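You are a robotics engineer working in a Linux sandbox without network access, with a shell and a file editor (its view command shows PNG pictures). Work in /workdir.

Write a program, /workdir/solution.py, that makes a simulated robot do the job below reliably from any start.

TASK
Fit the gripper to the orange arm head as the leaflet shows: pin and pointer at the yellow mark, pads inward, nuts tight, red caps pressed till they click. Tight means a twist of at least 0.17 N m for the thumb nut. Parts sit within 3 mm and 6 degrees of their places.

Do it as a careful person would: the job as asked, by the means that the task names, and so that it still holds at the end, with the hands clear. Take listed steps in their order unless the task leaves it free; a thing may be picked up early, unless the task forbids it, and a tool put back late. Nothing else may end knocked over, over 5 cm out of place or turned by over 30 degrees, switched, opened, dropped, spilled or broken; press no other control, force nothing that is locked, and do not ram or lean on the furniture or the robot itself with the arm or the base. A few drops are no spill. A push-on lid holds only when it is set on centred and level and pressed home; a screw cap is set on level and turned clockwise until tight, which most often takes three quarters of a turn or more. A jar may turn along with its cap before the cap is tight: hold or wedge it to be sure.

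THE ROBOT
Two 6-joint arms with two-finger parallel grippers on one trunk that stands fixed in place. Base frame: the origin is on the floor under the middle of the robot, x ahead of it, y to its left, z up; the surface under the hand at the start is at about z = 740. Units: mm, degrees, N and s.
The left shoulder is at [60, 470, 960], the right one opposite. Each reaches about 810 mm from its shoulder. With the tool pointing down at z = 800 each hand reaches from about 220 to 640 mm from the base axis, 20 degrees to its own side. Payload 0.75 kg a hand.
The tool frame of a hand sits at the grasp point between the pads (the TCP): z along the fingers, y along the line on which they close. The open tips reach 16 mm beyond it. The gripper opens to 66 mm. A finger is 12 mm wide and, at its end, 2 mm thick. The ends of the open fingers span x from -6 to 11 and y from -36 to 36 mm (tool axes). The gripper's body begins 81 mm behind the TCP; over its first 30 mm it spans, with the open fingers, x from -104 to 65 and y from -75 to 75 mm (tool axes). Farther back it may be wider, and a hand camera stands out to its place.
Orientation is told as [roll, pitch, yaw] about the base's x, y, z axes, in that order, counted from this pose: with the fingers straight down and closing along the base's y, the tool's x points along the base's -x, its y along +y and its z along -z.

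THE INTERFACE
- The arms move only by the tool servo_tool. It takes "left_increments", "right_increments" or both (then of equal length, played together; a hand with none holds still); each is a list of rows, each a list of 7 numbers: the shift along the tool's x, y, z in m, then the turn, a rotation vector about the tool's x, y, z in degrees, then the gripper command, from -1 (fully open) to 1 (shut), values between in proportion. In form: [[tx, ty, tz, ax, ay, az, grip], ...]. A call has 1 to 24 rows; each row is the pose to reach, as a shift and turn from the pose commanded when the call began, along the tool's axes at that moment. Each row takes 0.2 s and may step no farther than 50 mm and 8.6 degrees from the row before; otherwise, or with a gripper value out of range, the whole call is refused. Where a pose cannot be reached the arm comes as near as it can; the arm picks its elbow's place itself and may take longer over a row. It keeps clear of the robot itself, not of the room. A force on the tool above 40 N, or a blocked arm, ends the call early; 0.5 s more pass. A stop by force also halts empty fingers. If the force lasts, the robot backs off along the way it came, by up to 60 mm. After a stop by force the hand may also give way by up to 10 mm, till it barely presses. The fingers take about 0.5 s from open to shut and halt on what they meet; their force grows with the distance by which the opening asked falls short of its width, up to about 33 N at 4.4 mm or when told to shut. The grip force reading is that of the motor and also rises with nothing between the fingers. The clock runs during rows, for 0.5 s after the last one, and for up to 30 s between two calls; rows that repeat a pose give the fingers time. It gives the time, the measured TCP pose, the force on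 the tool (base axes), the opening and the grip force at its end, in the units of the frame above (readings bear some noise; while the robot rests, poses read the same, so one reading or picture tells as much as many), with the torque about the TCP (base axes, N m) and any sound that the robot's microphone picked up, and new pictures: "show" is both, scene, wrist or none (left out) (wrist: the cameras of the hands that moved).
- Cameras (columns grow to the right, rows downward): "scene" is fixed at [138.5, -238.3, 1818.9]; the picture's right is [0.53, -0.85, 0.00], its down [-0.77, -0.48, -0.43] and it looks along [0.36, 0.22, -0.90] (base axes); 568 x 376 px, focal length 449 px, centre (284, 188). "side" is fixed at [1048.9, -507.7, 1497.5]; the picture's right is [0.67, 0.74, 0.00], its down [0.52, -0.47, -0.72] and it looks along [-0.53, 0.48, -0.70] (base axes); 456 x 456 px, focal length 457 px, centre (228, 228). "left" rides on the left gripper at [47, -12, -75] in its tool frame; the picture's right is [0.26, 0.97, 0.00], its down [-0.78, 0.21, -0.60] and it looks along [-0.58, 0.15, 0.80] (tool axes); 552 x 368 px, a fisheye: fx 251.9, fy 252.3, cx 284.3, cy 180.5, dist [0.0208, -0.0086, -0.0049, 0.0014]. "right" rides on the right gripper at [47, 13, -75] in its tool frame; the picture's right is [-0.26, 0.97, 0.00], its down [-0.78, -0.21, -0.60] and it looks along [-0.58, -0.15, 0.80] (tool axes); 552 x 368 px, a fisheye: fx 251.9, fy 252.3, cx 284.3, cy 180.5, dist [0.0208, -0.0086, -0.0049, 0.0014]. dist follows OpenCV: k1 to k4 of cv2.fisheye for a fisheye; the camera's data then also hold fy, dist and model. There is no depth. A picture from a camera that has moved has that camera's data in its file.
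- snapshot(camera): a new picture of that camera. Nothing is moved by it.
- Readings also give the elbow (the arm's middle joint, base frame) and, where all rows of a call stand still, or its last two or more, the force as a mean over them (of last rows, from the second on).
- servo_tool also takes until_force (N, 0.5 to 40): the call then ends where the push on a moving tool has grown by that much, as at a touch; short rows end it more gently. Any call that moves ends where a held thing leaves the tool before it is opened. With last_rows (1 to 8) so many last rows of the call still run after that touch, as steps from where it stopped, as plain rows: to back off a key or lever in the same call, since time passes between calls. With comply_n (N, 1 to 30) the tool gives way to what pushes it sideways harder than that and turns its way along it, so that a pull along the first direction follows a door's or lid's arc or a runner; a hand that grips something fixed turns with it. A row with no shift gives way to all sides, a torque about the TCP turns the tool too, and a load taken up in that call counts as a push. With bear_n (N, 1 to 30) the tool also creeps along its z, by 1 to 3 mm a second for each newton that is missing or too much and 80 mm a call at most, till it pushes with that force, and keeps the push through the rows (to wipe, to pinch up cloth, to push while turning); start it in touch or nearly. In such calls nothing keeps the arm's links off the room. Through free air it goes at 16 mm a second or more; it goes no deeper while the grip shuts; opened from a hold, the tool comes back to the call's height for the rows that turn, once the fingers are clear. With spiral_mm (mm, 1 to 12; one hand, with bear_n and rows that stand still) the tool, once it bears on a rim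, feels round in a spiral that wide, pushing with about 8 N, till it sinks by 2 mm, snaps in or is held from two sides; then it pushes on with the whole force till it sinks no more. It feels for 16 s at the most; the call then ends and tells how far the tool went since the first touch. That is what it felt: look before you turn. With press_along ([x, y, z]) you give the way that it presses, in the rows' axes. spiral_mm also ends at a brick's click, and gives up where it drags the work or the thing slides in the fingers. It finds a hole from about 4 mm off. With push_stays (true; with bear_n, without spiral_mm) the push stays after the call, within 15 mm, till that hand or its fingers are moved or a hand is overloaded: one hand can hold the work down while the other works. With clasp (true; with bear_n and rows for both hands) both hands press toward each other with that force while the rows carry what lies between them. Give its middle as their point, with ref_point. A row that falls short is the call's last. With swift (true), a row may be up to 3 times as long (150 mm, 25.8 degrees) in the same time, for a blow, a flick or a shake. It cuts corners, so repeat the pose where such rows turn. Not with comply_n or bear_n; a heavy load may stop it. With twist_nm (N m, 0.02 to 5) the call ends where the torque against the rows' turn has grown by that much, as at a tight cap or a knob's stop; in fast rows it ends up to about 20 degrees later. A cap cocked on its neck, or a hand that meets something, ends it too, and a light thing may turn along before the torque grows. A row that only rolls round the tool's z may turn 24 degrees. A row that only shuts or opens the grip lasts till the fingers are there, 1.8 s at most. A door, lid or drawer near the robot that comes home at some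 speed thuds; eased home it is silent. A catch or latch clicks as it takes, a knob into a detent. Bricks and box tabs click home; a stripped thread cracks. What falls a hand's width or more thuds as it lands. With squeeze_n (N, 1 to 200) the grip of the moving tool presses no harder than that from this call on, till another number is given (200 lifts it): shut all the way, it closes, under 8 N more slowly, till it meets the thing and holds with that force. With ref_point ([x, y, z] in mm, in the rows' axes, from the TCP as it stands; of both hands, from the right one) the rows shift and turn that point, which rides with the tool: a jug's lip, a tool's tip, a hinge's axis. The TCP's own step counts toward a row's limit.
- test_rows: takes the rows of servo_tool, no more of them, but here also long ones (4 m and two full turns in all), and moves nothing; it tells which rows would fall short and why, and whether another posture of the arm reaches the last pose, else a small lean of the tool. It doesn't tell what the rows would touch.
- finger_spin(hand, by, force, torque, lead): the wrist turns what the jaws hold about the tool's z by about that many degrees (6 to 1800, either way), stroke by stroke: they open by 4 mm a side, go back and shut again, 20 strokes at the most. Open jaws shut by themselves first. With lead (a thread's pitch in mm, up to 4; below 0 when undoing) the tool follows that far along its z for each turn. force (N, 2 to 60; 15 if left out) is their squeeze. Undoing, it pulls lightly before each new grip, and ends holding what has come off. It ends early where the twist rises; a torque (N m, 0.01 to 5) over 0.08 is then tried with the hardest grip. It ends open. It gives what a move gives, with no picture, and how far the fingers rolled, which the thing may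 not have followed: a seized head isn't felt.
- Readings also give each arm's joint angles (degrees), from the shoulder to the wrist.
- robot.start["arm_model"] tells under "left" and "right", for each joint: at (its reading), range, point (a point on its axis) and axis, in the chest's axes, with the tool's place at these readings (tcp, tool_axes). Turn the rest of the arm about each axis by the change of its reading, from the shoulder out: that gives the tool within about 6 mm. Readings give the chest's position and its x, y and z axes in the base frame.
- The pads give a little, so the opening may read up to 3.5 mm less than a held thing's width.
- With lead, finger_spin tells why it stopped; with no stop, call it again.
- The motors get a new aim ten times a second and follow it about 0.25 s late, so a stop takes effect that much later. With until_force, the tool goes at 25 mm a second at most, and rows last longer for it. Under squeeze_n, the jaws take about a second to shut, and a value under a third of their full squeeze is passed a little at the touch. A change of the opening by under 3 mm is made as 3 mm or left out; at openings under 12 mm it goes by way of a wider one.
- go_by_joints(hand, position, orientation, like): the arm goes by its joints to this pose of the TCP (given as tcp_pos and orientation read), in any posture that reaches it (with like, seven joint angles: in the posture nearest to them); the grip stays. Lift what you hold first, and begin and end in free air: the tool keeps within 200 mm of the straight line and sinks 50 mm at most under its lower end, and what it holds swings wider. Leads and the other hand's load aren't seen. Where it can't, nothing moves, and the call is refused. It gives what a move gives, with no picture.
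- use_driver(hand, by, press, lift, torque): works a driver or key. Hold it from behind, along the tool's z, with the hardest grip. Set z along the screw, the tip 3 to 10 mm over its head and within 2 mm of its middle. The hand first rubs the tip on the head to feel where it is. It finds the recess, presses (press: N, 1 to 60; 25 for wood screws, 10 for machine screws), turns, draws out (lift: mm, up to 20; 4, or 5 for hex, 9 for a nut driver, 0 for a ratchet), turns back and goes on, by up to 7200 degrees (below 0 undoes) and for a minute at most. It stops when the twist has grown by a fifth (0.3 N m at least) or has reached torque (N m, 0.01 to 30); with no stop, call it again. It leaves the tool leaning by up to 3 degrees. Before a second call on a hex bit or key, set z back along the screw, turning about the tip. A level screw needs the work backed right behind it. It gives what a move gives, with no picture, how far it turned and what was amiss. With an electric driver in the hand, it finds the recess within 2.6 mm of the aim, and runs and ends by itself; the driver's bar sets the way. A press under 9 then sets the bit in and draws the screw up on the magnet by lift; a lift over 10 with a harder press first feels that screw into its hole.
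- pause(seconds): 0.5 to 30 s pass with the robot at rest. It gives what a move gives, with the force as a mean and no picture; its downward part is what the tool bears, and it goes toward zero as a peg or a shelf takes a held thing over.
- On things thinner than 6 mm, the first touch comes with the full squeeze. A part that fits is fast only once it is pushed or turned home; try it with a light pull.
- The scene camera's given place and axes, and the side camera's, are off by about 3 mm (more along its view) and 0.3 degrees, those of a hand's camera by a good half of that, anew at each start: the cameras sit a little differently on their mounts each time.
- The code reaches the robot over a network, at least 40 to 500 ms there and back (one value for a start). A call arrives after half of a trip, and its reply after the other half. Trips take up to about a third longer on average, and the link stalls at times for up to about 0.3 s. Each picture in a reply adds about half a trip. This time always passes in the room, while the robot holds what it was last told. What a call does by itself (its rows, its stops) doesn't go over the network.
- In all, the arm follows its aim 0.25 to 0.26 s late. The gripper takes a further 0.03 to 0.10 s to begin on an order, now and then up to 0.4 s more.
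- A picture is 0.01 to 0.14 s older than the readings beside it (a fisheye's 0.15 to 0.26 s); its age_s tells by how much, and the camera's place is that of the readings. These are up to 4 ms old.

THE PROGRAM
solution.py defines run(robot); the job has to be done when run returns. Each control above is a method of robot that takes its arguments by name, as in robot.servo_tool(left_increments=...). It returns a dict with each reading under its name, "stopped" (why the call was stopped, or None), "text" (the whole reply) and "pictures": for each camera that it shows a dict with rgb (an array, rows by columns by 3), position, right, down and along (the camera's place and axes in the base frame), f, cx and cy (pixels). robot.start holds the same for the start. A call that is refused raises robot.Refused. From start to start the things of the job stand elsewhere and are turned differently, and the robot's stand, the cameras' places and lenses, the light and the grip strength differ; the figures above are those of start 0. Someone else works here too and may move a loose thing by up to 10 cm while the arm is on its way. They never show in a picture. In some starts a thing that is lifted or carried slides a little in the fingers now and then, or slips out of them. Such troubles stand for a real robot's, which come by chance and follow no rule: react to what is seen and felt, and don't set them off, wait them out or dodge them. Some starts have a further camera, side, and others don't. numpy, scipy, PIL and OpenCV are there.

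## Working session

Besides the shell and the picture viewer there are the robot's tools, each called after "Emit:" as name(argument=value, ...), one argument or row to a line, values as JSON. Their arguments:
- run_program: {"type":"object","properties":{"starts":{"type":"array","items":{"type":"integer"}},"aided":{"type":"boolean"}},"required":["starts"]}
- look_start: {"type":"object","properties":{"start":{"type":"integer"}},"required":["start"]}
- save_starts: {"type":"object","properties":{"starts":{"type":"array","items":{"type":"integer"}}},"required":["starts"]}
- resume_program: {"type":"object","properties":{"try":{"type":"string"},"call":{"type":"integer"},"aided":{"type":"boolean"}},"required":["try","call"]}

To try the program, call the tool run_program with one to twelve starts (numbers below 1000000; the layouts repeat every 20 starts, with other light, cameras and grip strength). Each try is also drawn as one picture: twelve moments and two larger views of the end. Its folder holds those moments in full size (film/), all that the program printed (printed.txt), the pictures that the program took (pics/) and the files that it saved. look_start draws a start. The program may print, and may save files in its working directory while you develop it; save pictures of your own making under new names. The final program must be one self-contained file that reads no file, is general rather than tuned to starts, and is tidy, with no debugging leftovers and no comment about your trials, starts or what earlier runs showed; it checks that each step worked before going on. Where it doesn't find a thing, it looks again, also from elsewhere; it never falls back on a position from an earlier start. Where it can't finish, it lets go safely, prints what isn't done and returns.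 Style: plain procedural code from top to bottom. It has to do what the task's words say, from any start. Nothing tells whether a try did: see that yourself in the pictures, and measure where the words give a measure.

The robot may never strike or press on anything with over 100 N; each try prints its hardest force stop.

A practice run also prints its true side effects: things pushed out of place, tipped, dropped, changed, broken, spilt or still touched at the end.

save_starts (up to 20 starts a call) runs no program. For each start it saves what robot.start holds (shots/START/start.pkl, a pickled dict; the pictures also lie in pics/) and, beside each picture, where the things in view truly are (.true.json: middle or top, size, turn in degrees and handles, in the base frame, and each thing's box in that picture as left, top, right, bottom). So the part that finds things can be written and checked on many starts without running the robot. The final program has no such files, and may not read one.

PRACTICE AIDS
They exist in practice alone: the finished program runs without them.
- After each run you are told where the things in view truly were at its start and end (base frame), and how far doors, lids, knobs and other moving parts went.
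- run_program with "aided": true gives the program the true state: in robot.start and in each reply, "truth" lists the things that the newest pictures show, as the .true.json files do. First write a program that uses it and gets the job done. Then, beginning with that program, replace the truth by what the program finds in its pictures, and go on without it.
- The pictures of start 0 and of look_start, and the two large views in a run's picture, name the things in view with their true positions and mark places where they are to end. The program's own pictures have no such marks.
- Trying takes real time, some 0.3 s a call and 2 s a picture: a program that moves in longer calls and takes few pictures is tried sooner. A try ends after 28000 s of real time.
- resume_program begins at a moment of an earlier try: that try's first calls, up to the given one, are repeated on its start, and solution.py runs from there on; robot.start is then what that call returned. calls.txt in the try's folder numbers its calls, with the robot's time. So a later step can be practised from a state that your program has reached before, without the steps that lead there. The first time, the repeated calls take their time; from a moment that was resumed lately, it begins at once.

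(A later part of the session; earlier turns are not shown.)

Emit:
run_program(
  starts=[21,22,24,26,27,28,29,31],
  aided=true,
)

```text
start 21: the program ran to its end; ended at 95 s after 52 calls; force stops 0; side effects: none; picture: runs/008_start21/film.png
truly, at the start (base frame, mm): centring ring middle [350.0, 70.0, 752.0], turned -65.0 degrees; index pin middle [349.0, 145.0, 752.0], turned 88.0 degrees; adaptor plate middle [464.0, 229.0, 746.0], turned 165.0 degrees; gripper body middle [656.0, 268.0, 774.0], turned 23.0 degrees; thick washer middle [341.0, -36.0, 744.0], turned -48.0 degrees; gripper finger middle [597.0, -291.0, 767.0], turned 18.0 degrees; thick washer middle [594.0, -227.0, 744.0], turned -67.0 degrees; gripper finger middle [317.0, -126.0, 767.0], turned -129.0 degrees; thumb nut middle [442.0, -161.0, 752.0], turned -10.0 degrees; lock cap middle [676.0, -173.0, 748.0], turned -147.0 degrees; thumb nut middle [533.0, -182.0, 752.0], turned -175.0 degrees; lock cap middle [426.0, -227.0, 748.0], turned -124.0 degrees
truly, at the end (base frame, mm): centring ring middle [350.0, 70.0, 752.0], turned -65.0 degrees; index pin middle [349.0, 145.0, 752.0], turned 88.0 degrees; adaptor plate middle [464.0, 229.0, 746.0], turned 165.0 degrees; gripper body middle [656.0, 268.0, 774.0], turned 23.0 degrees; thick washer middle [341.0, -36.0, 744.0], turned -48.0 degrees; gripper finger middle [597.0, -291.0, 767.0], turned 18.0 degrees; thick washer middle [594.0, -227.0, 744.0], turned -67.0 degrees; gripper finger middle [317.0, -126.0, 767.0], turned -129.0 degrees; thumb nut middle [442.0, -161.0, 752.0], turned -10.0 degrees; lock cap middle [676.0, -173.0, 748.0], turned -147.0 degrees; thumb nut middle [533.0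, -182.0, 752.0], turned -175.0 degrees; lock cap middle [426.0, -227.0, 748.0], turned -124.0 degrees
17 [-0.97  0.28 -0.38  2.7   1.01 -2.22] [ 0.85  0.39 -0.53 -2.47  1.15 -0.88]
calls 52 views 17 cpu 10 time 94.7

start 22: the program ran to its end; ended at 107 s after 52 calls; force stops 0; side effects: none; picture: runs/008_start22/film.png
truly, at the start (base frame, mm): centring ring middle [377.0, 360.0, 752.0], turned -46.0 degrees; index pin middle [380.0, 186.0, 752.0], turned -113.0 degrees; adaptor plate middle [524.0, 230.0, 746.0], turned -147.0 degrees; gripper body middle [730.0, 330.0, 774.0], turned 173.0 degrees; thick washer middle [325.0, 80.0, 744.0], turned 124.0 degrees; gripper finger middle [645.0, -229.0, 767.0], turned -109.0 degrees; thick washer middle [303.0, -219.0, 744.0], turned 72.0 degrees; gripper finger middle [426.0, -150.0, 767.0], turned 129.0 degrees; thumb nut middle [550.0, -155.0, 752.0], turned -77.0 degrees; lock cap middle [479.0, -116.0, 748.0], turned 111.0 degrees; thumb nut middle [345.0, -354.0, 752.0], turned -54.0 degrees; lock cap middle [606.0, -154.0, 748.0], turned -136.0 degrees
truly, at the end (base frame, mm): centring ring middle [377.0, 360.0, 752.0], turned -46.0 degrees; index pin middle [380.0, 186.0, 752.0], turned -113.0 degrees; adaptor plate middle [524.0, 230.0, 746.0], turned -147.0 degrees; gripper body middle [730.0, 330.0, 774.0], turned 173.0 degrees; thick washer middle [325.0, 80.0, 744.0], turned 124.0 degrees; gripper finger middle [645.0, -229.0, 767.0], turned -109.0 degrees; thick washer middle [303.0, -219.0, 744.0], turned 72.0 degrees; gripper finger middle [426.0, -150.0, 767.0], turned 129.0 degrees; thumb nut middle [550.0, -155.0, 752.0], turned -77.0 degrees; lock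 cap middle [479.0, -116.0, 748.0], turned 111.0 degrees; thumb nut middle [345.0, -354.0, 752.0], turned -54.0 degrees; lock cap middle [606.0, -154.0, 748.0], turned -136.0 degrees
17 [-1.06 -0.02  0.32  2.2  -0.29  1.2 ] [-0.77  0.22 -0.25  1.62  0.08  0.09]
calls 52 views 17 cpu 9 time 106.7

start 24: the program ran to its end; ended at 98 s after 52 calls; force stops 0; side effects: none; picture: runs/008_start24/film.png
truly, at the start (base frame, mm): centring ring middle [453.0, 259.0, 752.0], turned 70.0 degrees; index pin middle [411.0, 216.0, 752.0], turned 142.0 degrees; adaptor plate middle [412.0, 416.0, 746.0], turned 1.0 degrees; gripper body middle [626.0, 242.0, 774.0], turned 86.0 degrees; thick washer middle [288.0, 138.0, 744.0], turned -47.0 degrees; gripper finger middle [631.0, -358.0, 767.0], turned 101.0 degrees; thick washer middle [346.0, -78.0, 744.0], turned 104.0 degrees; gripper finger middle [482.0, -236.0, 767.0], turned -176.0 degrees; thumb nut middle [555.0, -124.0, 752.0], turned -34.0 degrees; lock cap middle [622.0, -163.0, 748.0], turned -42.0 degrees; thumb nut middle [600.0, -211.0, 752.0], turned -39.0 degrees; lock cap middle [510.0, -301.0, 748.0], turned 121.0 degrees
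truly, at the end (base frame, mm): centring ring middle [453.0, 259.0, 752.0], turned 70.0 degrees; index pin middle [411.0, 216.0, 752.0], turned 142.0 degrees; adaptor plate middle [412.0, 416.0, 746.0], turned 1.0 degrees; gripper body middle [626.0, 242.0, 774.0], turned 86.0 degrees; thick washer middle [288.0, 138.0, 744.0], turned -47.0 degrees; gripper finger middle [631.0, -358.0, 767.0], turned 101.0 degrees; thick washer middle [346.0, -78.0, 744.0], turned 104.0 degrees; gripper finger middle [482.0, -236.0, 767.0], turned -176.0 degrees; thumb nut middle [555.0, -124.0, 752.0], turned -34.0 degrees; lock cap middle [622.0, -163.0, 748.0], turned -42.0 degrees; thumb nut middle [600.0, -211.0, 752.0], turned -39.0 degrees; lock cap middle [510.0, -301.0, 748.0], turned 121.0 degrees
17 [ 0.24  0.44 -0.61  0.61 -1.54 -0.27] [-1.05  0.42 -0.59  0.52  1.59  1.65]
calls 52 views 17 cpu 10 time 97.9

start 26: the program ran to its end; ended at 99 s after 52 calls; force stops 0; side effects: none; picture: runs/008_start26/film.png
truly, at the start (base frame, mm): centring ring middle [307.0, -6.0, 752.0], turned 117.0 degrees; index pin middle [335.0, 66.0, 752.0], turned 174.0 degrees; adaptor plate middle [454.0, 277.0, 746.0], turned 98.0 degrees; gripper body middle [640.0, 255.0, 774.0], turned 21.0 degrees; thick washer middle [682.0, -215.0, 744.0], turned 24.0 degrees; gripper finger middle [580.0, -145.0, 767.0], turned 49.0 degrees; thick washer middle [532.0, -239.0, 744.0], turned 128.0 degrees; gripper finger middle [327.0, -333.0, 767.0], turned 72.0 degrees; thumb nut middle [454.0, -136.0, 752.0], turned -119.0 degrees; lock cap middle [501.0, -144.0, 748.0], turned 8.0 degrees; thumb nut middle [344.0, -108.0, 752.0], turned 113.0 degrees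; lock cap middle [680.0, -153.0, 748.0], turned 88.0 degrees
truly, at the end (base frame, mm): centring ring middle [307.0, -6.0, 752.0], turned 117.0 degrees; index pin middle [335.0, 66.0, 752.0], turned 174.0 degrees; adaptor plate middle [454.0, 277.0, 746.0], turned 98.0 degrees; gripper body middle [640.0, 255.0, 774.0], turned 21.0 degrees; thick washer middle [682.0, -215.0, 744.0], turned 24.0 degrees; gripper finger middle [580.0, -145.0, 767.0], turned 49.0 degrees; thick washer middle [532.0, -239.0, 744.0], turned 128.0 degrees; gripper finger middle [327.0, -333.0, 767.0], turned 72.0 degrees; thumb nut middle [454.0, -136.0, 752.0], turned -119.0 degrees; lock cap middle [501.0, -144.0, 748.0], turned 8.0 degrees; thumb nut middle [344.0, -108.0, 752.0], turned 113.0 degrees; lock cap middle [680.0, -153.0, 748.0], turned 88.0 degrees
17 [ 0.79 -0.05  0.18 -1.14 -1.42  1.05] [ 0.8   0.03 -0.19 -2.43 -0.04 -2.22]
calls 52 views 17 cpu 11 time 99.1

start 27: the program ran to its end; ended at 91 s after 52 calls; force stops 0; side effects: none; picture: runs/008_start27/film.png
truly, at the start (base frame, mm): centring ring middle [329.0, 116.0, 752.0], turned -101.0 degrees; index pin middle [329.0, 251.0, 752.0], turned -56.0 degrees; adaptor plate middle [420.0, 207.0, 746.0], turned -86.0 degrees; gripper body middle [571.0, 252.0, 774.0], turned -63.0 degrees; thick washer middle [570.0, -177.0, 744.0], turned 66.0 degrees; gripper finger middle [348.0, -307.0, 767.0], turned -2.0 degrees; thick washer middle [389.0, -395.0, 744.0], turned -7.0 degrees; gripper finger middle [407.0, -178.0, 767.0], turned -100.0 degrees; thumb nut middle [472.0, -226.0, 752.0], turned 55.0 degrees; lock cap middle [519.0, -213.0, 748.0], turned -10.0 degrees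; thumb nut middle [473.0, -447.0, 752.0], turned -179.0 degrees; lock cap middle [573.0, -345.0, 748.0], turned -166.0 degrees
truly, at the end (base frame, mm): centring ring middle [329.0, 116.0, 752.0], turned -101.0 degrees; index pin middle [329.0, 251.0, 752.0], turned -56.0 degrees; adaptor plate middle [420.0, 207.0, 746.0], turned -86.0 degrees; gripper body middle [571.0, 252.0, 774.0], turned -63.0 degrees; thick washer middle [570.0, -177.0, 744.0], turned 66.0 degrees; gripper finger middle [348.0, -307.0, 767.0], turned -2.0 degrees; thick washer middle [389.0, -395.0, 744.0], turned -7.0 degrees; gripper finger middle [407.0, -178.0, 767.0], turned -100.0 degrees; thumb nut middle [472.0, -226.0, 752.0], turned 55.0 degrees; lock cap middle [519.0, -213.0, 748.0], turned -10.0 degrees; thumb nut middle [473.0, -447.0, 752.0], turned -179.0 degrees; lock cap middle [573.0, -345.0, 748.0], turned -166.0 degrees
17 [-1.21 -0.15  0.23  2.19  1.17 -0.05] [-0.53 -0.37  0.63  2.76 -0.94 -1.02]
calls 52 views 17 cpu 10 time 91.0

start 28: the program ran to its end; ended at 97 s after 52 calls; force stops 0; side effects: none; picture: runs/008_start28/film.png
truly, at the start (base frame, mm): centring ring middle [350.0, 133.0, 752.0], turned -173.0 degrees; index pin middle [443.0, 319.0, 752.0], turned 132.0 degrees; adaptor plate middle [402.0, 214.0, 746.0], turned -11.0 degrees; gripper body middle [639.0, 214.0, 774.0], turned -150.0 degrees; thick washer middle [298.0, -166.0, 744.0], turned -85.0 degrees; gripper finger middle [311.0, -19.0, 767.0], turned -58.0 degrees; thick washer middle [647.0, -293.0, 744.0], turned 33.0 degrees; gripper finger middle [425.0, -298.0, 767.0], turned 86.0 degrees; thumb nut middle [530.0, -196.0, 752.0], turned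 142.0 degrees; lock cap middle [505.0, -149.0, 748.0], turned 79.0 degrees; thumb nut middle [426.0, -151.0, 752.0], turned -36.0 degrees; lock cap middle [591.0, -220.0, 748.0], turned -56.0 degrees
truly, at the end (base frame, mm): centring ring middle [350.0, 133.0, 752.0], turned -173.0 degrees; index pin middle [443.0, 319.0, 752.0], turned 132.0 degrees; adaptor plate middle [402.0, 214.0, 746.0], turned -11.0 degrees; gripper body middle [639.0, 214.0, 774.0], turned -150.0 degrees; thick washer middle [298.0, -166.0, 744.0], turned -85.0 degrees; gripper finger middle [311.0, -19.0, 767.0], turned -58.0 degrees; thick washer middle [647.0, -293.0, 744.0], turned 33.0 degrees; gripper finger middle [425.0, -298.0, 767.0], turned 86.0 degrees; thumb nut middle [530.0, -196.0, 752.0], turned 142.0 degrees; lock cap middle [505.0, -149.0, 748.0], turned 79.0 degrees; thumb nut middle [426.0, -151.0, 752.0], turned -36.0 degrees; lock cap middle [591.0, -220.0, 748.0], turned -56.0 degrees
17 [-1.13  0.1   0.04  1.71  2.23 -5.21] [-0.49 -0.12 -0.08  1.81  1.09  2.84]
calls 52 views 17 cpu 9 time 96.4

start 29: the program ran to its end; ended at 95 s after 52 calls; force stops 0; side effects: none; picture: runs/008_start29/film.png
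truly, at the start (base frame, mm): centring ring middle [362.0, 353.0, 752.0], turned -158.0 degrees; index pin middle [325.0, 113.0, 752.0], turned 87.0 degrees; adaptor plate middle [413.0, 224.0, 746.0], turned 161.0 degrees; gripper body middle [621.0, 264.0, 774.0], turned -29.0 degrees; thick washer middle [537.0, -358.0, 744.0], turned 107.0 degrees; gripper finger middle [557.0, -154.0, 767.0], turned -159.0 degrees; thick washer middle [367.0, -351.0, 744.0], turned -50.0 degrees; gripper finger middle [651.0, -194.0, 767.0], turned 139.0 degrees; thumb nut middle [351.0, -77.0, 752.0], turned -93.0 degrees; lock cap middle [625.0, -139.0, 748.0], turned -90.0 degrees; thumb nut middle [411.0, -212.0, 752.0], turned -117.0 degrees; lock cap middle [611.0, -303.0, 748.0], turned -108.0 degrees
truly, at the end (base frame, mm): centring ring middle [362.0, 353.0, 752.0], turned -158.0 degrees; index pin middle [325.0, 113.0, 752.0], turned 87.0 degrees; adaptor plate middle [413.0, 224.0, 746.0], turned 161.0 degrees; gripper body middle [621.0, 264.0, 774.0], turned -29.0 degrees; thick washer middle [537.0, -358.0, 744.0], turned 107.0 degrees; gripper finger middle [557.0, -154.0, 767.0], turned -159.0 degrees; thick washer middle [367.0, -351.0, 744.0], turned -50.0 degrees; gripper finger middle [651.0, -194.0, 767.0], turned 139.0 degrees; thumb nut middle [351.0, -77.0, 752.0], turned -93.0 degrees; lock cap middle [625.0, -139.0, 748.0], turned -90.0 degrees; thumb nut middle [411.0, -212.0, 752.0], turned -117.0 degrees; lock cap middle [611.0, -303.0, 748.0], turned -108.0 degrees
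17 [-0.11  0.33 -0.14 -0.92 -0.19  0.  ] [ 0.4  -0.07 -0.08 -0.33 -1.95  5.34]
calls 52 views 17 cpu 10 time 94.4

start 31: the program ran to its end; ended at 53 s after 24 calls; force stops 0; side effects: none; picture: runs/008_start31/film.png
truly, at the start (base frame, mm): centring ring middle [539.0, 251.0, 752.0], turned 67.0 degrees; index pin middle [337.0, 78.0, 752.0], turned -14.0 degrees; adaptor plate middle [385.0, 462.0, 746.0], turned 91.0 degrees; gripper body middle [516.0, 355.0, 774.0], turned -180.0 degrees; thick washer middle [370.0, -205.0, 744.0], turned 151.0 degrees; gripper finger middle [365.0, -112.0, 767.0], turned -74.0 degrees; thick washer middle [425.0, -153.0, 744.0], turned -131.0 degrees; gripper finger middle [652.0, -49.0, 767.0], turned -80.0 degrees; thumb nut middle [440.0, -75.0, 752.0], turned -93.0 degrees; lock cap middle [613.0, -111.0, 748.0], turned -9.0 degrees; thumb nut middle [419.0, -294.0, 752.0], turned 71.0 degrees; lock cap middle [475.0, -204.0, 748.0], turned 36.0 degrees
truly, at the end (base frame, mm): centring ring middle [539.0, 251.0, 752.0], turned 67.0 degrees; index pin middle [337.0, 78.0, 752.0], turned -14.0 degrees; adaptor plate middle [385.0, 462.0, 746.0], turned 91.0 degrees; gripper body middle [516.0, 355.0, 774.0], turned -180.0 degrees; thick washer middle [370.0, -205.0, 744.0], turned 151.0 degrees; gripper finger middle [365.0, -112.0, 767.0], turned -74.0 degrees; thick washer middle [425.0, -153.0, 744.0], turned -131.0 degrees; gripper finger middle [652.0, -49.0, 767.0], turned -80.0 degrees; thumb nut middle [440.0, -75.0, 752.0], turned -93.0 degrees; lock cap middle [613.0, -111.0, 748.0], turned -9.0 degrees; thumb nut middle [419.0, -294.0, 752.0], turned 71.0 degrees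; lock cap middle [475.0, -204.0, 748.0], turned 36.0 degrees; leaflet middle [815.0, -100.0, 873.0], turned -88.0 degrees
Traceback (most recent call last):
  File "solution.py", line 884, in _guard
    try: f(robot)
         ~^^^^^^^
  File "solution.py", line 890, in _main
    for h in HANDS: calibrate(h)
                    ~~~~~~~~~^^^
  File "solution.py", line 823, in calibrate
    raise Trouble(f"the {hand} hand's camera does not see the flange well")
<run_path>.Trouble: the right hand's camera does not see the flange well

calls 24 views 8 cpu 7 time 52.4
```

```bash
cd /workdir; ls; ls src exp runs; wc -l src/*; cat b.sh; cat src/a_geometry.py src/b_shapes.py
```

```text
__pycache__
an1.py
b.sh
c1.py
c2.py
c3.py
c4.py
c5.py
dev.py
dv.py
exp
g1.py
g10.py
g2.py
g3.py
g4.py
g5.py
g6.py
g7.py
g8.py
g9.py
geo.py
head.pkl
headposes.pkl
heads.pkl
lib.py
mont.py
pics
runs
shots
solution.py
src
start0
view
exp:
e1.py
e2.py
e3.py
e4.py
lib0.py
t1.py
t2.py
tail.py

runs:
002_start9
003_start5
004_start5
005_start5
006_start5
007_start0
007_start10
007_start13
007_start3
008_start21
008_start22
008_start24
008_start26
008_start27
008_start28
008_start29
008_start31

src:
a_geometry.py
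b_shapes.py
c_vision.py
d_motion.py
f_job.py
  117 src/a_geometry.py
  167 src/b_shapes.py
  233 src/c_vision.py
  314 src/d_motion.py
   18 src/f_job.py
  849 total
#!/bin/bash
cd /workdir; cat src/*.py > lib.py; if [ -n "$1" ]; then cat lib.py exp/tail.py exp/$1.py > solution.py; else cp lib.py solution.py; fi; python -m py_compile solution.py
"""Fit the gripper kit to the orange arm head, in the order of the leaflet.

Units are mm, degrees and N. A pose is a 4 x 4 matrix. The parts are found with the scene camera and measured with the
hand cameras, by fitting models of their shapes to the pictures. Each arm is first calibrated on the head's flange.
"""
import cv2
import numpy as np
from scipy.optimize import least_squares
from scipy.spatial import ConvexHull
from scipy.spatial.transform import Rotation

inv, norm = np.linalg.inv, np.linalg.norm


class Trouble(Exception):
    """A step did not work."""


# ---------------------------------------------------------------- poses and the arms' geometry

def pose(shift=(0, 0, 0), turn=(0, 0, 0)):
    T = np.eye(4)
    T[:3, :3] = cv2.Rodrigues(np.radians(np.array(turn, float)))[0]
    T[:3, 3] = shift
    return T


def twist(T):
    """The shift and the turn of a pose, as six numbers."""
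    return np.r_[T[:3, 3], Rotation.from_matrix(T[:3, :3]).as_rotvec(degrees=True)]


def upright(x, y, z, yaw=0.0):
    return pose((x, y, z), (0, 0, yaw))


def raised(T, height):
    return pose((0, 0, height)) @ T


def carried(T, points):
    return np.asarray(points, float) @ T[:3, :3].T + T[:3, 3]


def yaw_of(T):
    return np.degrees(np.arctan2(T[1, 0] - T[0, 1], T[0, 0] + T[1, 1]))


def tilt_of(T):
    return np.degrees(np.arccos(np.clip(T[2, 2], -1, 1)))


HANDS = ("left", "right")
SIDE = {"left": 1, "right": -1}
UPPER_ARM, FOREARM, HAND_LENGTH = np.hypot(59.5, 300), 300.05, 199.8
ELBOW_BEND = np.degrees(np.arctan2(59.5, 300))
JOINT_LOW = np.array([-175, -104, 2, -175, 0, -175])
JOINT_HIGH = np.array([175, 70, 178, 175, 126, 175])
DOWN = pose(turn=(0, 180, 0))
TIP = pose((5, 0, 15.5))  # the point between the fingertips, in the tool frame


def shoulder(hand):
    return np.array([60, 470 * SIDE[hand], 960.0])


def links(hand, q):
    """The frames of the six joints and of the tool at these joint angles."""
    s = -SIDE[hand]
    frames = [pose(shoulder(hand), (0, 0, s * q[0]))]
    for shift, turn in (((0, 0, 0), (0, q[1], 0)), ((59.5, 0, 300), (0, q[2], 0)), ((0, 0, FOREARM), (0, 0, s * q[3])),
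                        ((0, 0, 0), (0, q[4], 0)), ((0, 0, 0), (0, 0, s * q[5])), ((0, 0, HAND_LENGTH), (0, 0, 0))):
        frames.append(frames[-1] @ pose(shift, turn))
    return frames


def forward(hand, q):
    return links(hand, q)[-1]


def jacobian(hand, q, point=None):
    """How a point of the tool shifts (mm) and the tool turns (degrees), in base axes, for a degree of each joint."""
    frames, s = links(hand, q), -SIDE[hand]
    point = frames[-1][:3, 3] if point is None else point
    axes = np.array([s * F[:3, 2] if i in (0, 3, 5) else F[:3, 1] for i, F in enumerate(frames[:6])])
    return np.c_[np.radians(np.cross(axes, [point - F[:3, 3] for F in frames[:6]])), axes].T


def difference(goal, T):
    """The shift and the turn, in base axes, that take T to the goal."""
    return np.r_[goal[:3, 3] - T[:3, 3], twist(goal @ inv(T))[3:]]


def wrist_reach(hand, T):
    """The way from the shoulder to the wrist for this tool pose."""
    return T[:3, 3] - HAND_LENGTH * T[:3, 2] - shoulder(hand)


def backward(hand, T):
    """The joint angles for this tool pose, or None where it is out of reach."""
    s, d = -SIDE[hand], wrist_reach(hand, T)
    cosine = (d @ d - UPPER_ARM ** 2 - FOREARM ** 2) / (2 * UPPER_ARM * FOREARM)
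    if cosine > 1:
        return None
    bend, heading = np.arccos(cosine), np.degrees(np.arctan2(d[1], d[0]))
    rise = np.arctan2(np.hypot(d[0], d[1]), d[2]) - np.arctan2(FOREARM * np.sin(bend), UPPER_ARM + FOREARM * cosine)
    M = (pose(turn=(0, 0, heading)) @ pose(turn=(0, np.degrees(rise + bend), 0))).T @ T
    wrist = np.degrees([s * np.arctan2(M[1, 2], M[0, 2]), np.arccos(np.clip(M[2, 2], -1, 1)),
                        s * np.arctan2(M[2, 1], -M[2, 0])])
    return np.r_[s * heading, np.degrees(rise) - ELBOW_BEND, np.degrees(bend) + ELBOW_BEND, wrist]


def tool_at(point, yaw=0.0, lean=0.0, roll=0.0):
    """The tool pose with the fingertips at this point: leant about the closing line, then rolled sideways."""
    return pose(point, (0, 0, yaw)) @ pose(turn=(0, -lean, 0)) @ pose(turn=(roll, 0, 0)) @ DOWN @ inv(TIP)


# ---------------------------------------------------------------- shapes
# A model is a list of convex solids. Each has a colour for its top and one for its sides (None: no sure colour), and
# tells which of its edges show in a picture: t(op), b(ottom), v(ertical).

COLOURS = ("table", "grey", "dark", "yellow", "red", "orange", "blue", "hole")


def slab(outline, z0, z1, top=None, side=None, edges="tbv"):
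    corners = np.array(outline, float)
    along = np.roll(corners, -1, 0) - corners
    out = np.c_[along[:, 1], -along[:, 0]] / norm(along, axis=1)[:, None]
    planes = np.r_[np.c_[out, np.zeros(len(out)), -(out * corners).sum(1)], [[0, 0, -1, z0], [0, 0, 1, -z1]]]
    centre = corners.mean(0)
    return dict(corners=corners, planes=planes, centre=centre, radius=norm(corners - centre, axis=1).max(),
                z=(z0, z1), colours=(side, top), edges=edges)


def block(x0, x1, y0, y1, z0, z1, *looks):
    return slab([(x0, y0), (x1, y0), (x1, y1), (x0, y1)], z0, z1, *looks)


def strip(length, width, corner, z0, z1, *looks):
    x, y = length / 2, width / 2
    half = [(x, corner - y), (x, y - corner), (x - corner, y), (corner - x, y)]
    return slab(half + [(-a, -b) for a, b in half], z0, z1, *looks)


def rod(x, y, radius, z0, z1, top=None, side=None, edges="tbv"):
    return dict(centre=np.array([x, y], float), radius=radius, z=(z0, z1), colours=(side, top), edges=edges)


def spot(x, y, radius, z, colour=None):
    return rod(x, y, radius, z - 0.01, z + 0.03 - radius / 1000, colour, None, "t")


def placed(model, T):
    """The model as it stands upright at this pose."""
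    flat, solids = upright(*T[:3, 3], yaw_of(T)), []
    for s in model:
        rest = (s["z"][0] + T[2, 3], s["z"][1] + T[2, 3], s["colours"][1], s["colours"][0], s["edges"])
        if "corners" in s:
            solids.append(slab(s["corners"] @ flat[:2, :2].T + flat[:2, 3], *rest))
        else:
            solids.append(rod(*(flat[:2, :2] @ s["centre"] + flat[:2, 3]), s["radius"], *rest))
    return solids


TABLE_Z, FLANGE_Z = 740.0, 840.0
STUD_Y, PIN_Y, POST_X = 60.0, 35.0, 43.3

# The head's origin is the middle of the flange's face; the yellow mark lies towards -y.
HEAD = [block(-105, 155, -105, 105, -100, -92, "dark", None, ""), rod(0, 0, 90, -92, -22, "orange", "orange", ""),
        block(60, 140, -66, 66, -92, -24, "orange", "orange", ""), block(140, 168, -25, 25, -92, -35, None, None, ""),
        rod(0, 0, 76, -22, 0, "grey", None, "t"), spot(0, 0, 14.6, 0),
        block(-12.6, 12.6, -98.7, -75, -19, -3, "yellow", "yellow"), block(-12.6, 12.6, 75, 98.7, -19, -3, "blue", "blue"),
        spot(0, -PIN_Y, 11.4, 0, "yellow"), spot(0, -PIN_Y, 7.2, 0), spot(0, PIN_Y, 11.4, 0, "blue"), spot(0, PIN_Y, 7.2, 0),
        rod(0, -STUD_Y, 4, 0, 37, None, None, "tbv"), rod(0, STUD_Y, 4, 0, 37, None, None, "tbv")]

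# A part's origin is the middle of its underside. The plate's pin hole and the body's pointer lie towards +x, the
# finger's pad towards -y.
CARRIAGE = [block(-15, 15, -24, 14.7, 42.2, 47.5, "grey"), block(-5, 5, -5, 5, 47.5, 58.5, "grey"),
            rod(0, 0, 3.6, 58.5, 68.4, None, None, "tv")]
MODELS = {
    "pin": [rod(0, 0, 6, 0.3, 24.8, "dark", "dark")],
    "ring": [rod(0, 0, 14, 0.6, 24.6, "yellow", "yellow"), spot(0, 0, 9, 24.6, "hole")],
    "plate": [strip(148, 50, 8, 0, 12, "blue", "blue"), spot(0, 0, 14.8, 12), spot(PIN_Y, 0, 6.8, 12, "hole"),
              spot(STUD_Y, 0, 4.6, 12, "hole"), spot(-STUD_Y, 0, 4.6, 12, "hole")],
    "body": [block(-20, 20, -62, 62, 0.5, 42.2, "dark", "dark"), strip(148, 32, 6.4, 0, 8, "grey"),
             slab([(74, -9.4), (86.5, 0), (74, 9.4)], 0, 8, "yellow", "yellow"),
             block(-8, 8, -19.3, 19.3, 42, 42.6, "grey", None, "t"), spot(STUD_Y, 0, 4.8, 8), spot(-STUD_Y, 0, 4.8, 8)]
    + placed(CARRIAGE, upright(0, POST_X, 0)) + placed(CARRIAGE, upright(0, -POST_X, 0, 180)),
    "washer": [rod(0, 0, 11, 0, 9, "grey"), spot(0, 0, 4.5, 9, "hole")],
    "nut": [rod(0, 0, 12, 8.2, 24, "yellow", "yellow"), rod(0, 0, 8.6, 0, 8.2, "yellow", "yellow", "bv")],
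    "finger": [block(-12, 12, -15.3, 12, 0, 12.2, "grey"), block(-12, 12, -24, -15.3, 0, 55, "grey"),
               block(-10, 10, -28, -24, 27, 53, "dark", "dark"), block(-5.5, 5.5, -5.5, 5.5, 12.2, 12.23, "hole", None, "t")],
    "cap": [rod(0, 0, 9, 0, 14.7, "red", "red", "bv"), rod(0, 0, 7.5, 14.7, 17, "red", "red", "t")],
}
ROUND = ("pin", "ring", "washer", "nut", "cap")

# One of the robot's fingers, as sections along the tool's z: z, x from, x to, and how far its inner and outer faces
# stand outside the opening.
JAW = np.array([[15.5, 0.6, 9.9, 0, 1.5], [0, -5, 12.9, 1.6, 7.1], [-20, -12.5, 16.6, 3.8, 17], [-38, -19.6, 20.1, 5.8, 25],
                [-46, -24, 30, 6.7, 26], [-58, -27, 31, 8, 27], [-62, -27, 18, 8, 27], [-84, -20, 18, 8, 27]])


def jaw_corners(section, opening, side):
    z, x0, x1, inner, outer = section
    return np.array([[x, side * (opening / 2 + y), z] for x, y in ((x0, inner), (x1, inner), (x1, outer), (x0, outer))])


def jaw_solids(opening):
    """Both fingers in the tool frame, a little oversize, as what they hide in a hand camera's picture."""
    hulls = [ConvexHull(np.concatenate([jaw_corners(s, opening, side) for s in part]))
             for side in (1, -1) for part in (JAW[:4], JAW[3:7], JAW[6:])]
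    return [dict(planes=hull.equations - [0, 0, 0, 0.9]) for hull in hulls]


def extent(model):
    """The middle of a model and the radius of a ball round it."""
    low = np.min([np.r_[s["corners"].min(0) if "corners" in s else s["centre"] - s["radius"], s["z"][0]] for s in model], 0)
    high = np.max([np.r_[s["corners"].max(0) if "corners" in s else s["centre"] + s["radius"], s["z"][1]] for s in model], 0)
    return (low + high) / 2, np.hypot((high - low)[:2].max(), high[2] - low[2]) / 2


def cast(model, origin, rays):
    """For each ray: how far it goes before it meets the model, and the index of the colour there (-1: none sure)."""
    nearest, colour = np.full(len(rays), np.inf), np.full(len(rays), -1)
    rays = np.where(abs(rays) < 1e-9, 1e-9, rays)
    for s in model:
        if "planes" in s:
            slope = s["planes"][:, :3] @ rays.T
            t = -(s["planes"] @ np.r_[origin, 1])[:, None] / slope
            enter, leave = np.where(slope < 0, t, 0).max(0), np.where(slope > 0, t, np.inf).min(0)
        else:
            d, a = origin[:2] - s["centre"], rays[:, 0] ** 2 + rays[:, 1] ** 2
            mid = -(rays[:, :2] @ d) / a
            half = np.sqrt(np.maximum(mid ** 2 - (d @ d - s["radius"] ** 2) / a, 0))
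            t = (np.array(s["z"])[:, None] - origin[2]) / rays[:, 2]
            enter, leave = np.maximum(np.maximum(mid - half, t.min(0)), 0), np.minimum(mid + half, t.max(0))
        hit = (enter < leave) & (enter < nearest)
        nearest[hit] = enter[hit]
        if "colours" in s:
            side, top = (COLOURS.index(c) if c else -1 for c in s["colours"])
            colour[hit] = np.where(origin[2] + enter[hit] * rays[hit, 2] > s["z"][1] - 1e-3, top, side)
    return nearest, colour


def edge_points(model, eye, spacing):
    """Points along the model's edges as seen from the eye, and the edges' directions there."""
    points, directions, lines = [], [], []
    for s in model:
        z0, z1 = s["z"]
        levels = [z for flag, z in (("b", z0), ("t", z1)) if flag in s["edges"]]
        if "corners" in s:
            posts = s["corners"]
            lines += [((*a, z), (*b, z)) for z in levels for a, b in zip(posts, np.roll(posts, -1, 0))]
        else:
            count = max(12, int(2 * np.pi * s["radius"] / spacing))
            angles = np.arange(count) * 2 * np.pi / count
            out = np.c_[np.cos(angles), np.sin(angles)]
            for z in levels:
                points.append(np.c_[s["centre"] + s["radius"] * out, np.full(count, z)])
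                directions.append(np.c_[-out[:, 1], out[:, 0], np.zeros(count)])
            d = eye[:2] - s["centre"]
            grazing = np.arctan2(d[1], d[0]) + np.arccos(min(1, s["radius"] / norm(d))) * np.array([1, -1])
            posts = s["centre"] + s["radius"] * np.c_[np.cos(grazing), np.sin(grazing)]
        if "v" in s["edges"]:
            lines += [((*a, z0), (*a, z1)) for a in posts]
    for a, b in np.array(lines):
        count = max(2, int(norm(b - a) / spacing))
        points.append(a + np.outer((np.arange(count) + 0.7) / (count + 0.4), b - a))
        directions.append(np.tile((b - a) / norm(b - a), (count, 1)))
    return np.concatenate(points), np.concatenate(directions)


def distances(model, points):
    """How far each point stays outside the model's solids, taken as columns that reach down to the table."""
    least = np.full(len(points), np.inf)
    for s in model:
        if "planes" in s:
            beside = (s["planes"][:-2, :2] @ points[:, :2].T + s["planes"][:-2, 3:]).max(0)
        else:
            beside = norm(points[:, :2] - s["centre"], axis=1) - s["radius"]
        least = np.minimum(least, np.maximum(beside, points[:, 2] - s["z"][1]) - s.get("margin", 0))
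    return least
```

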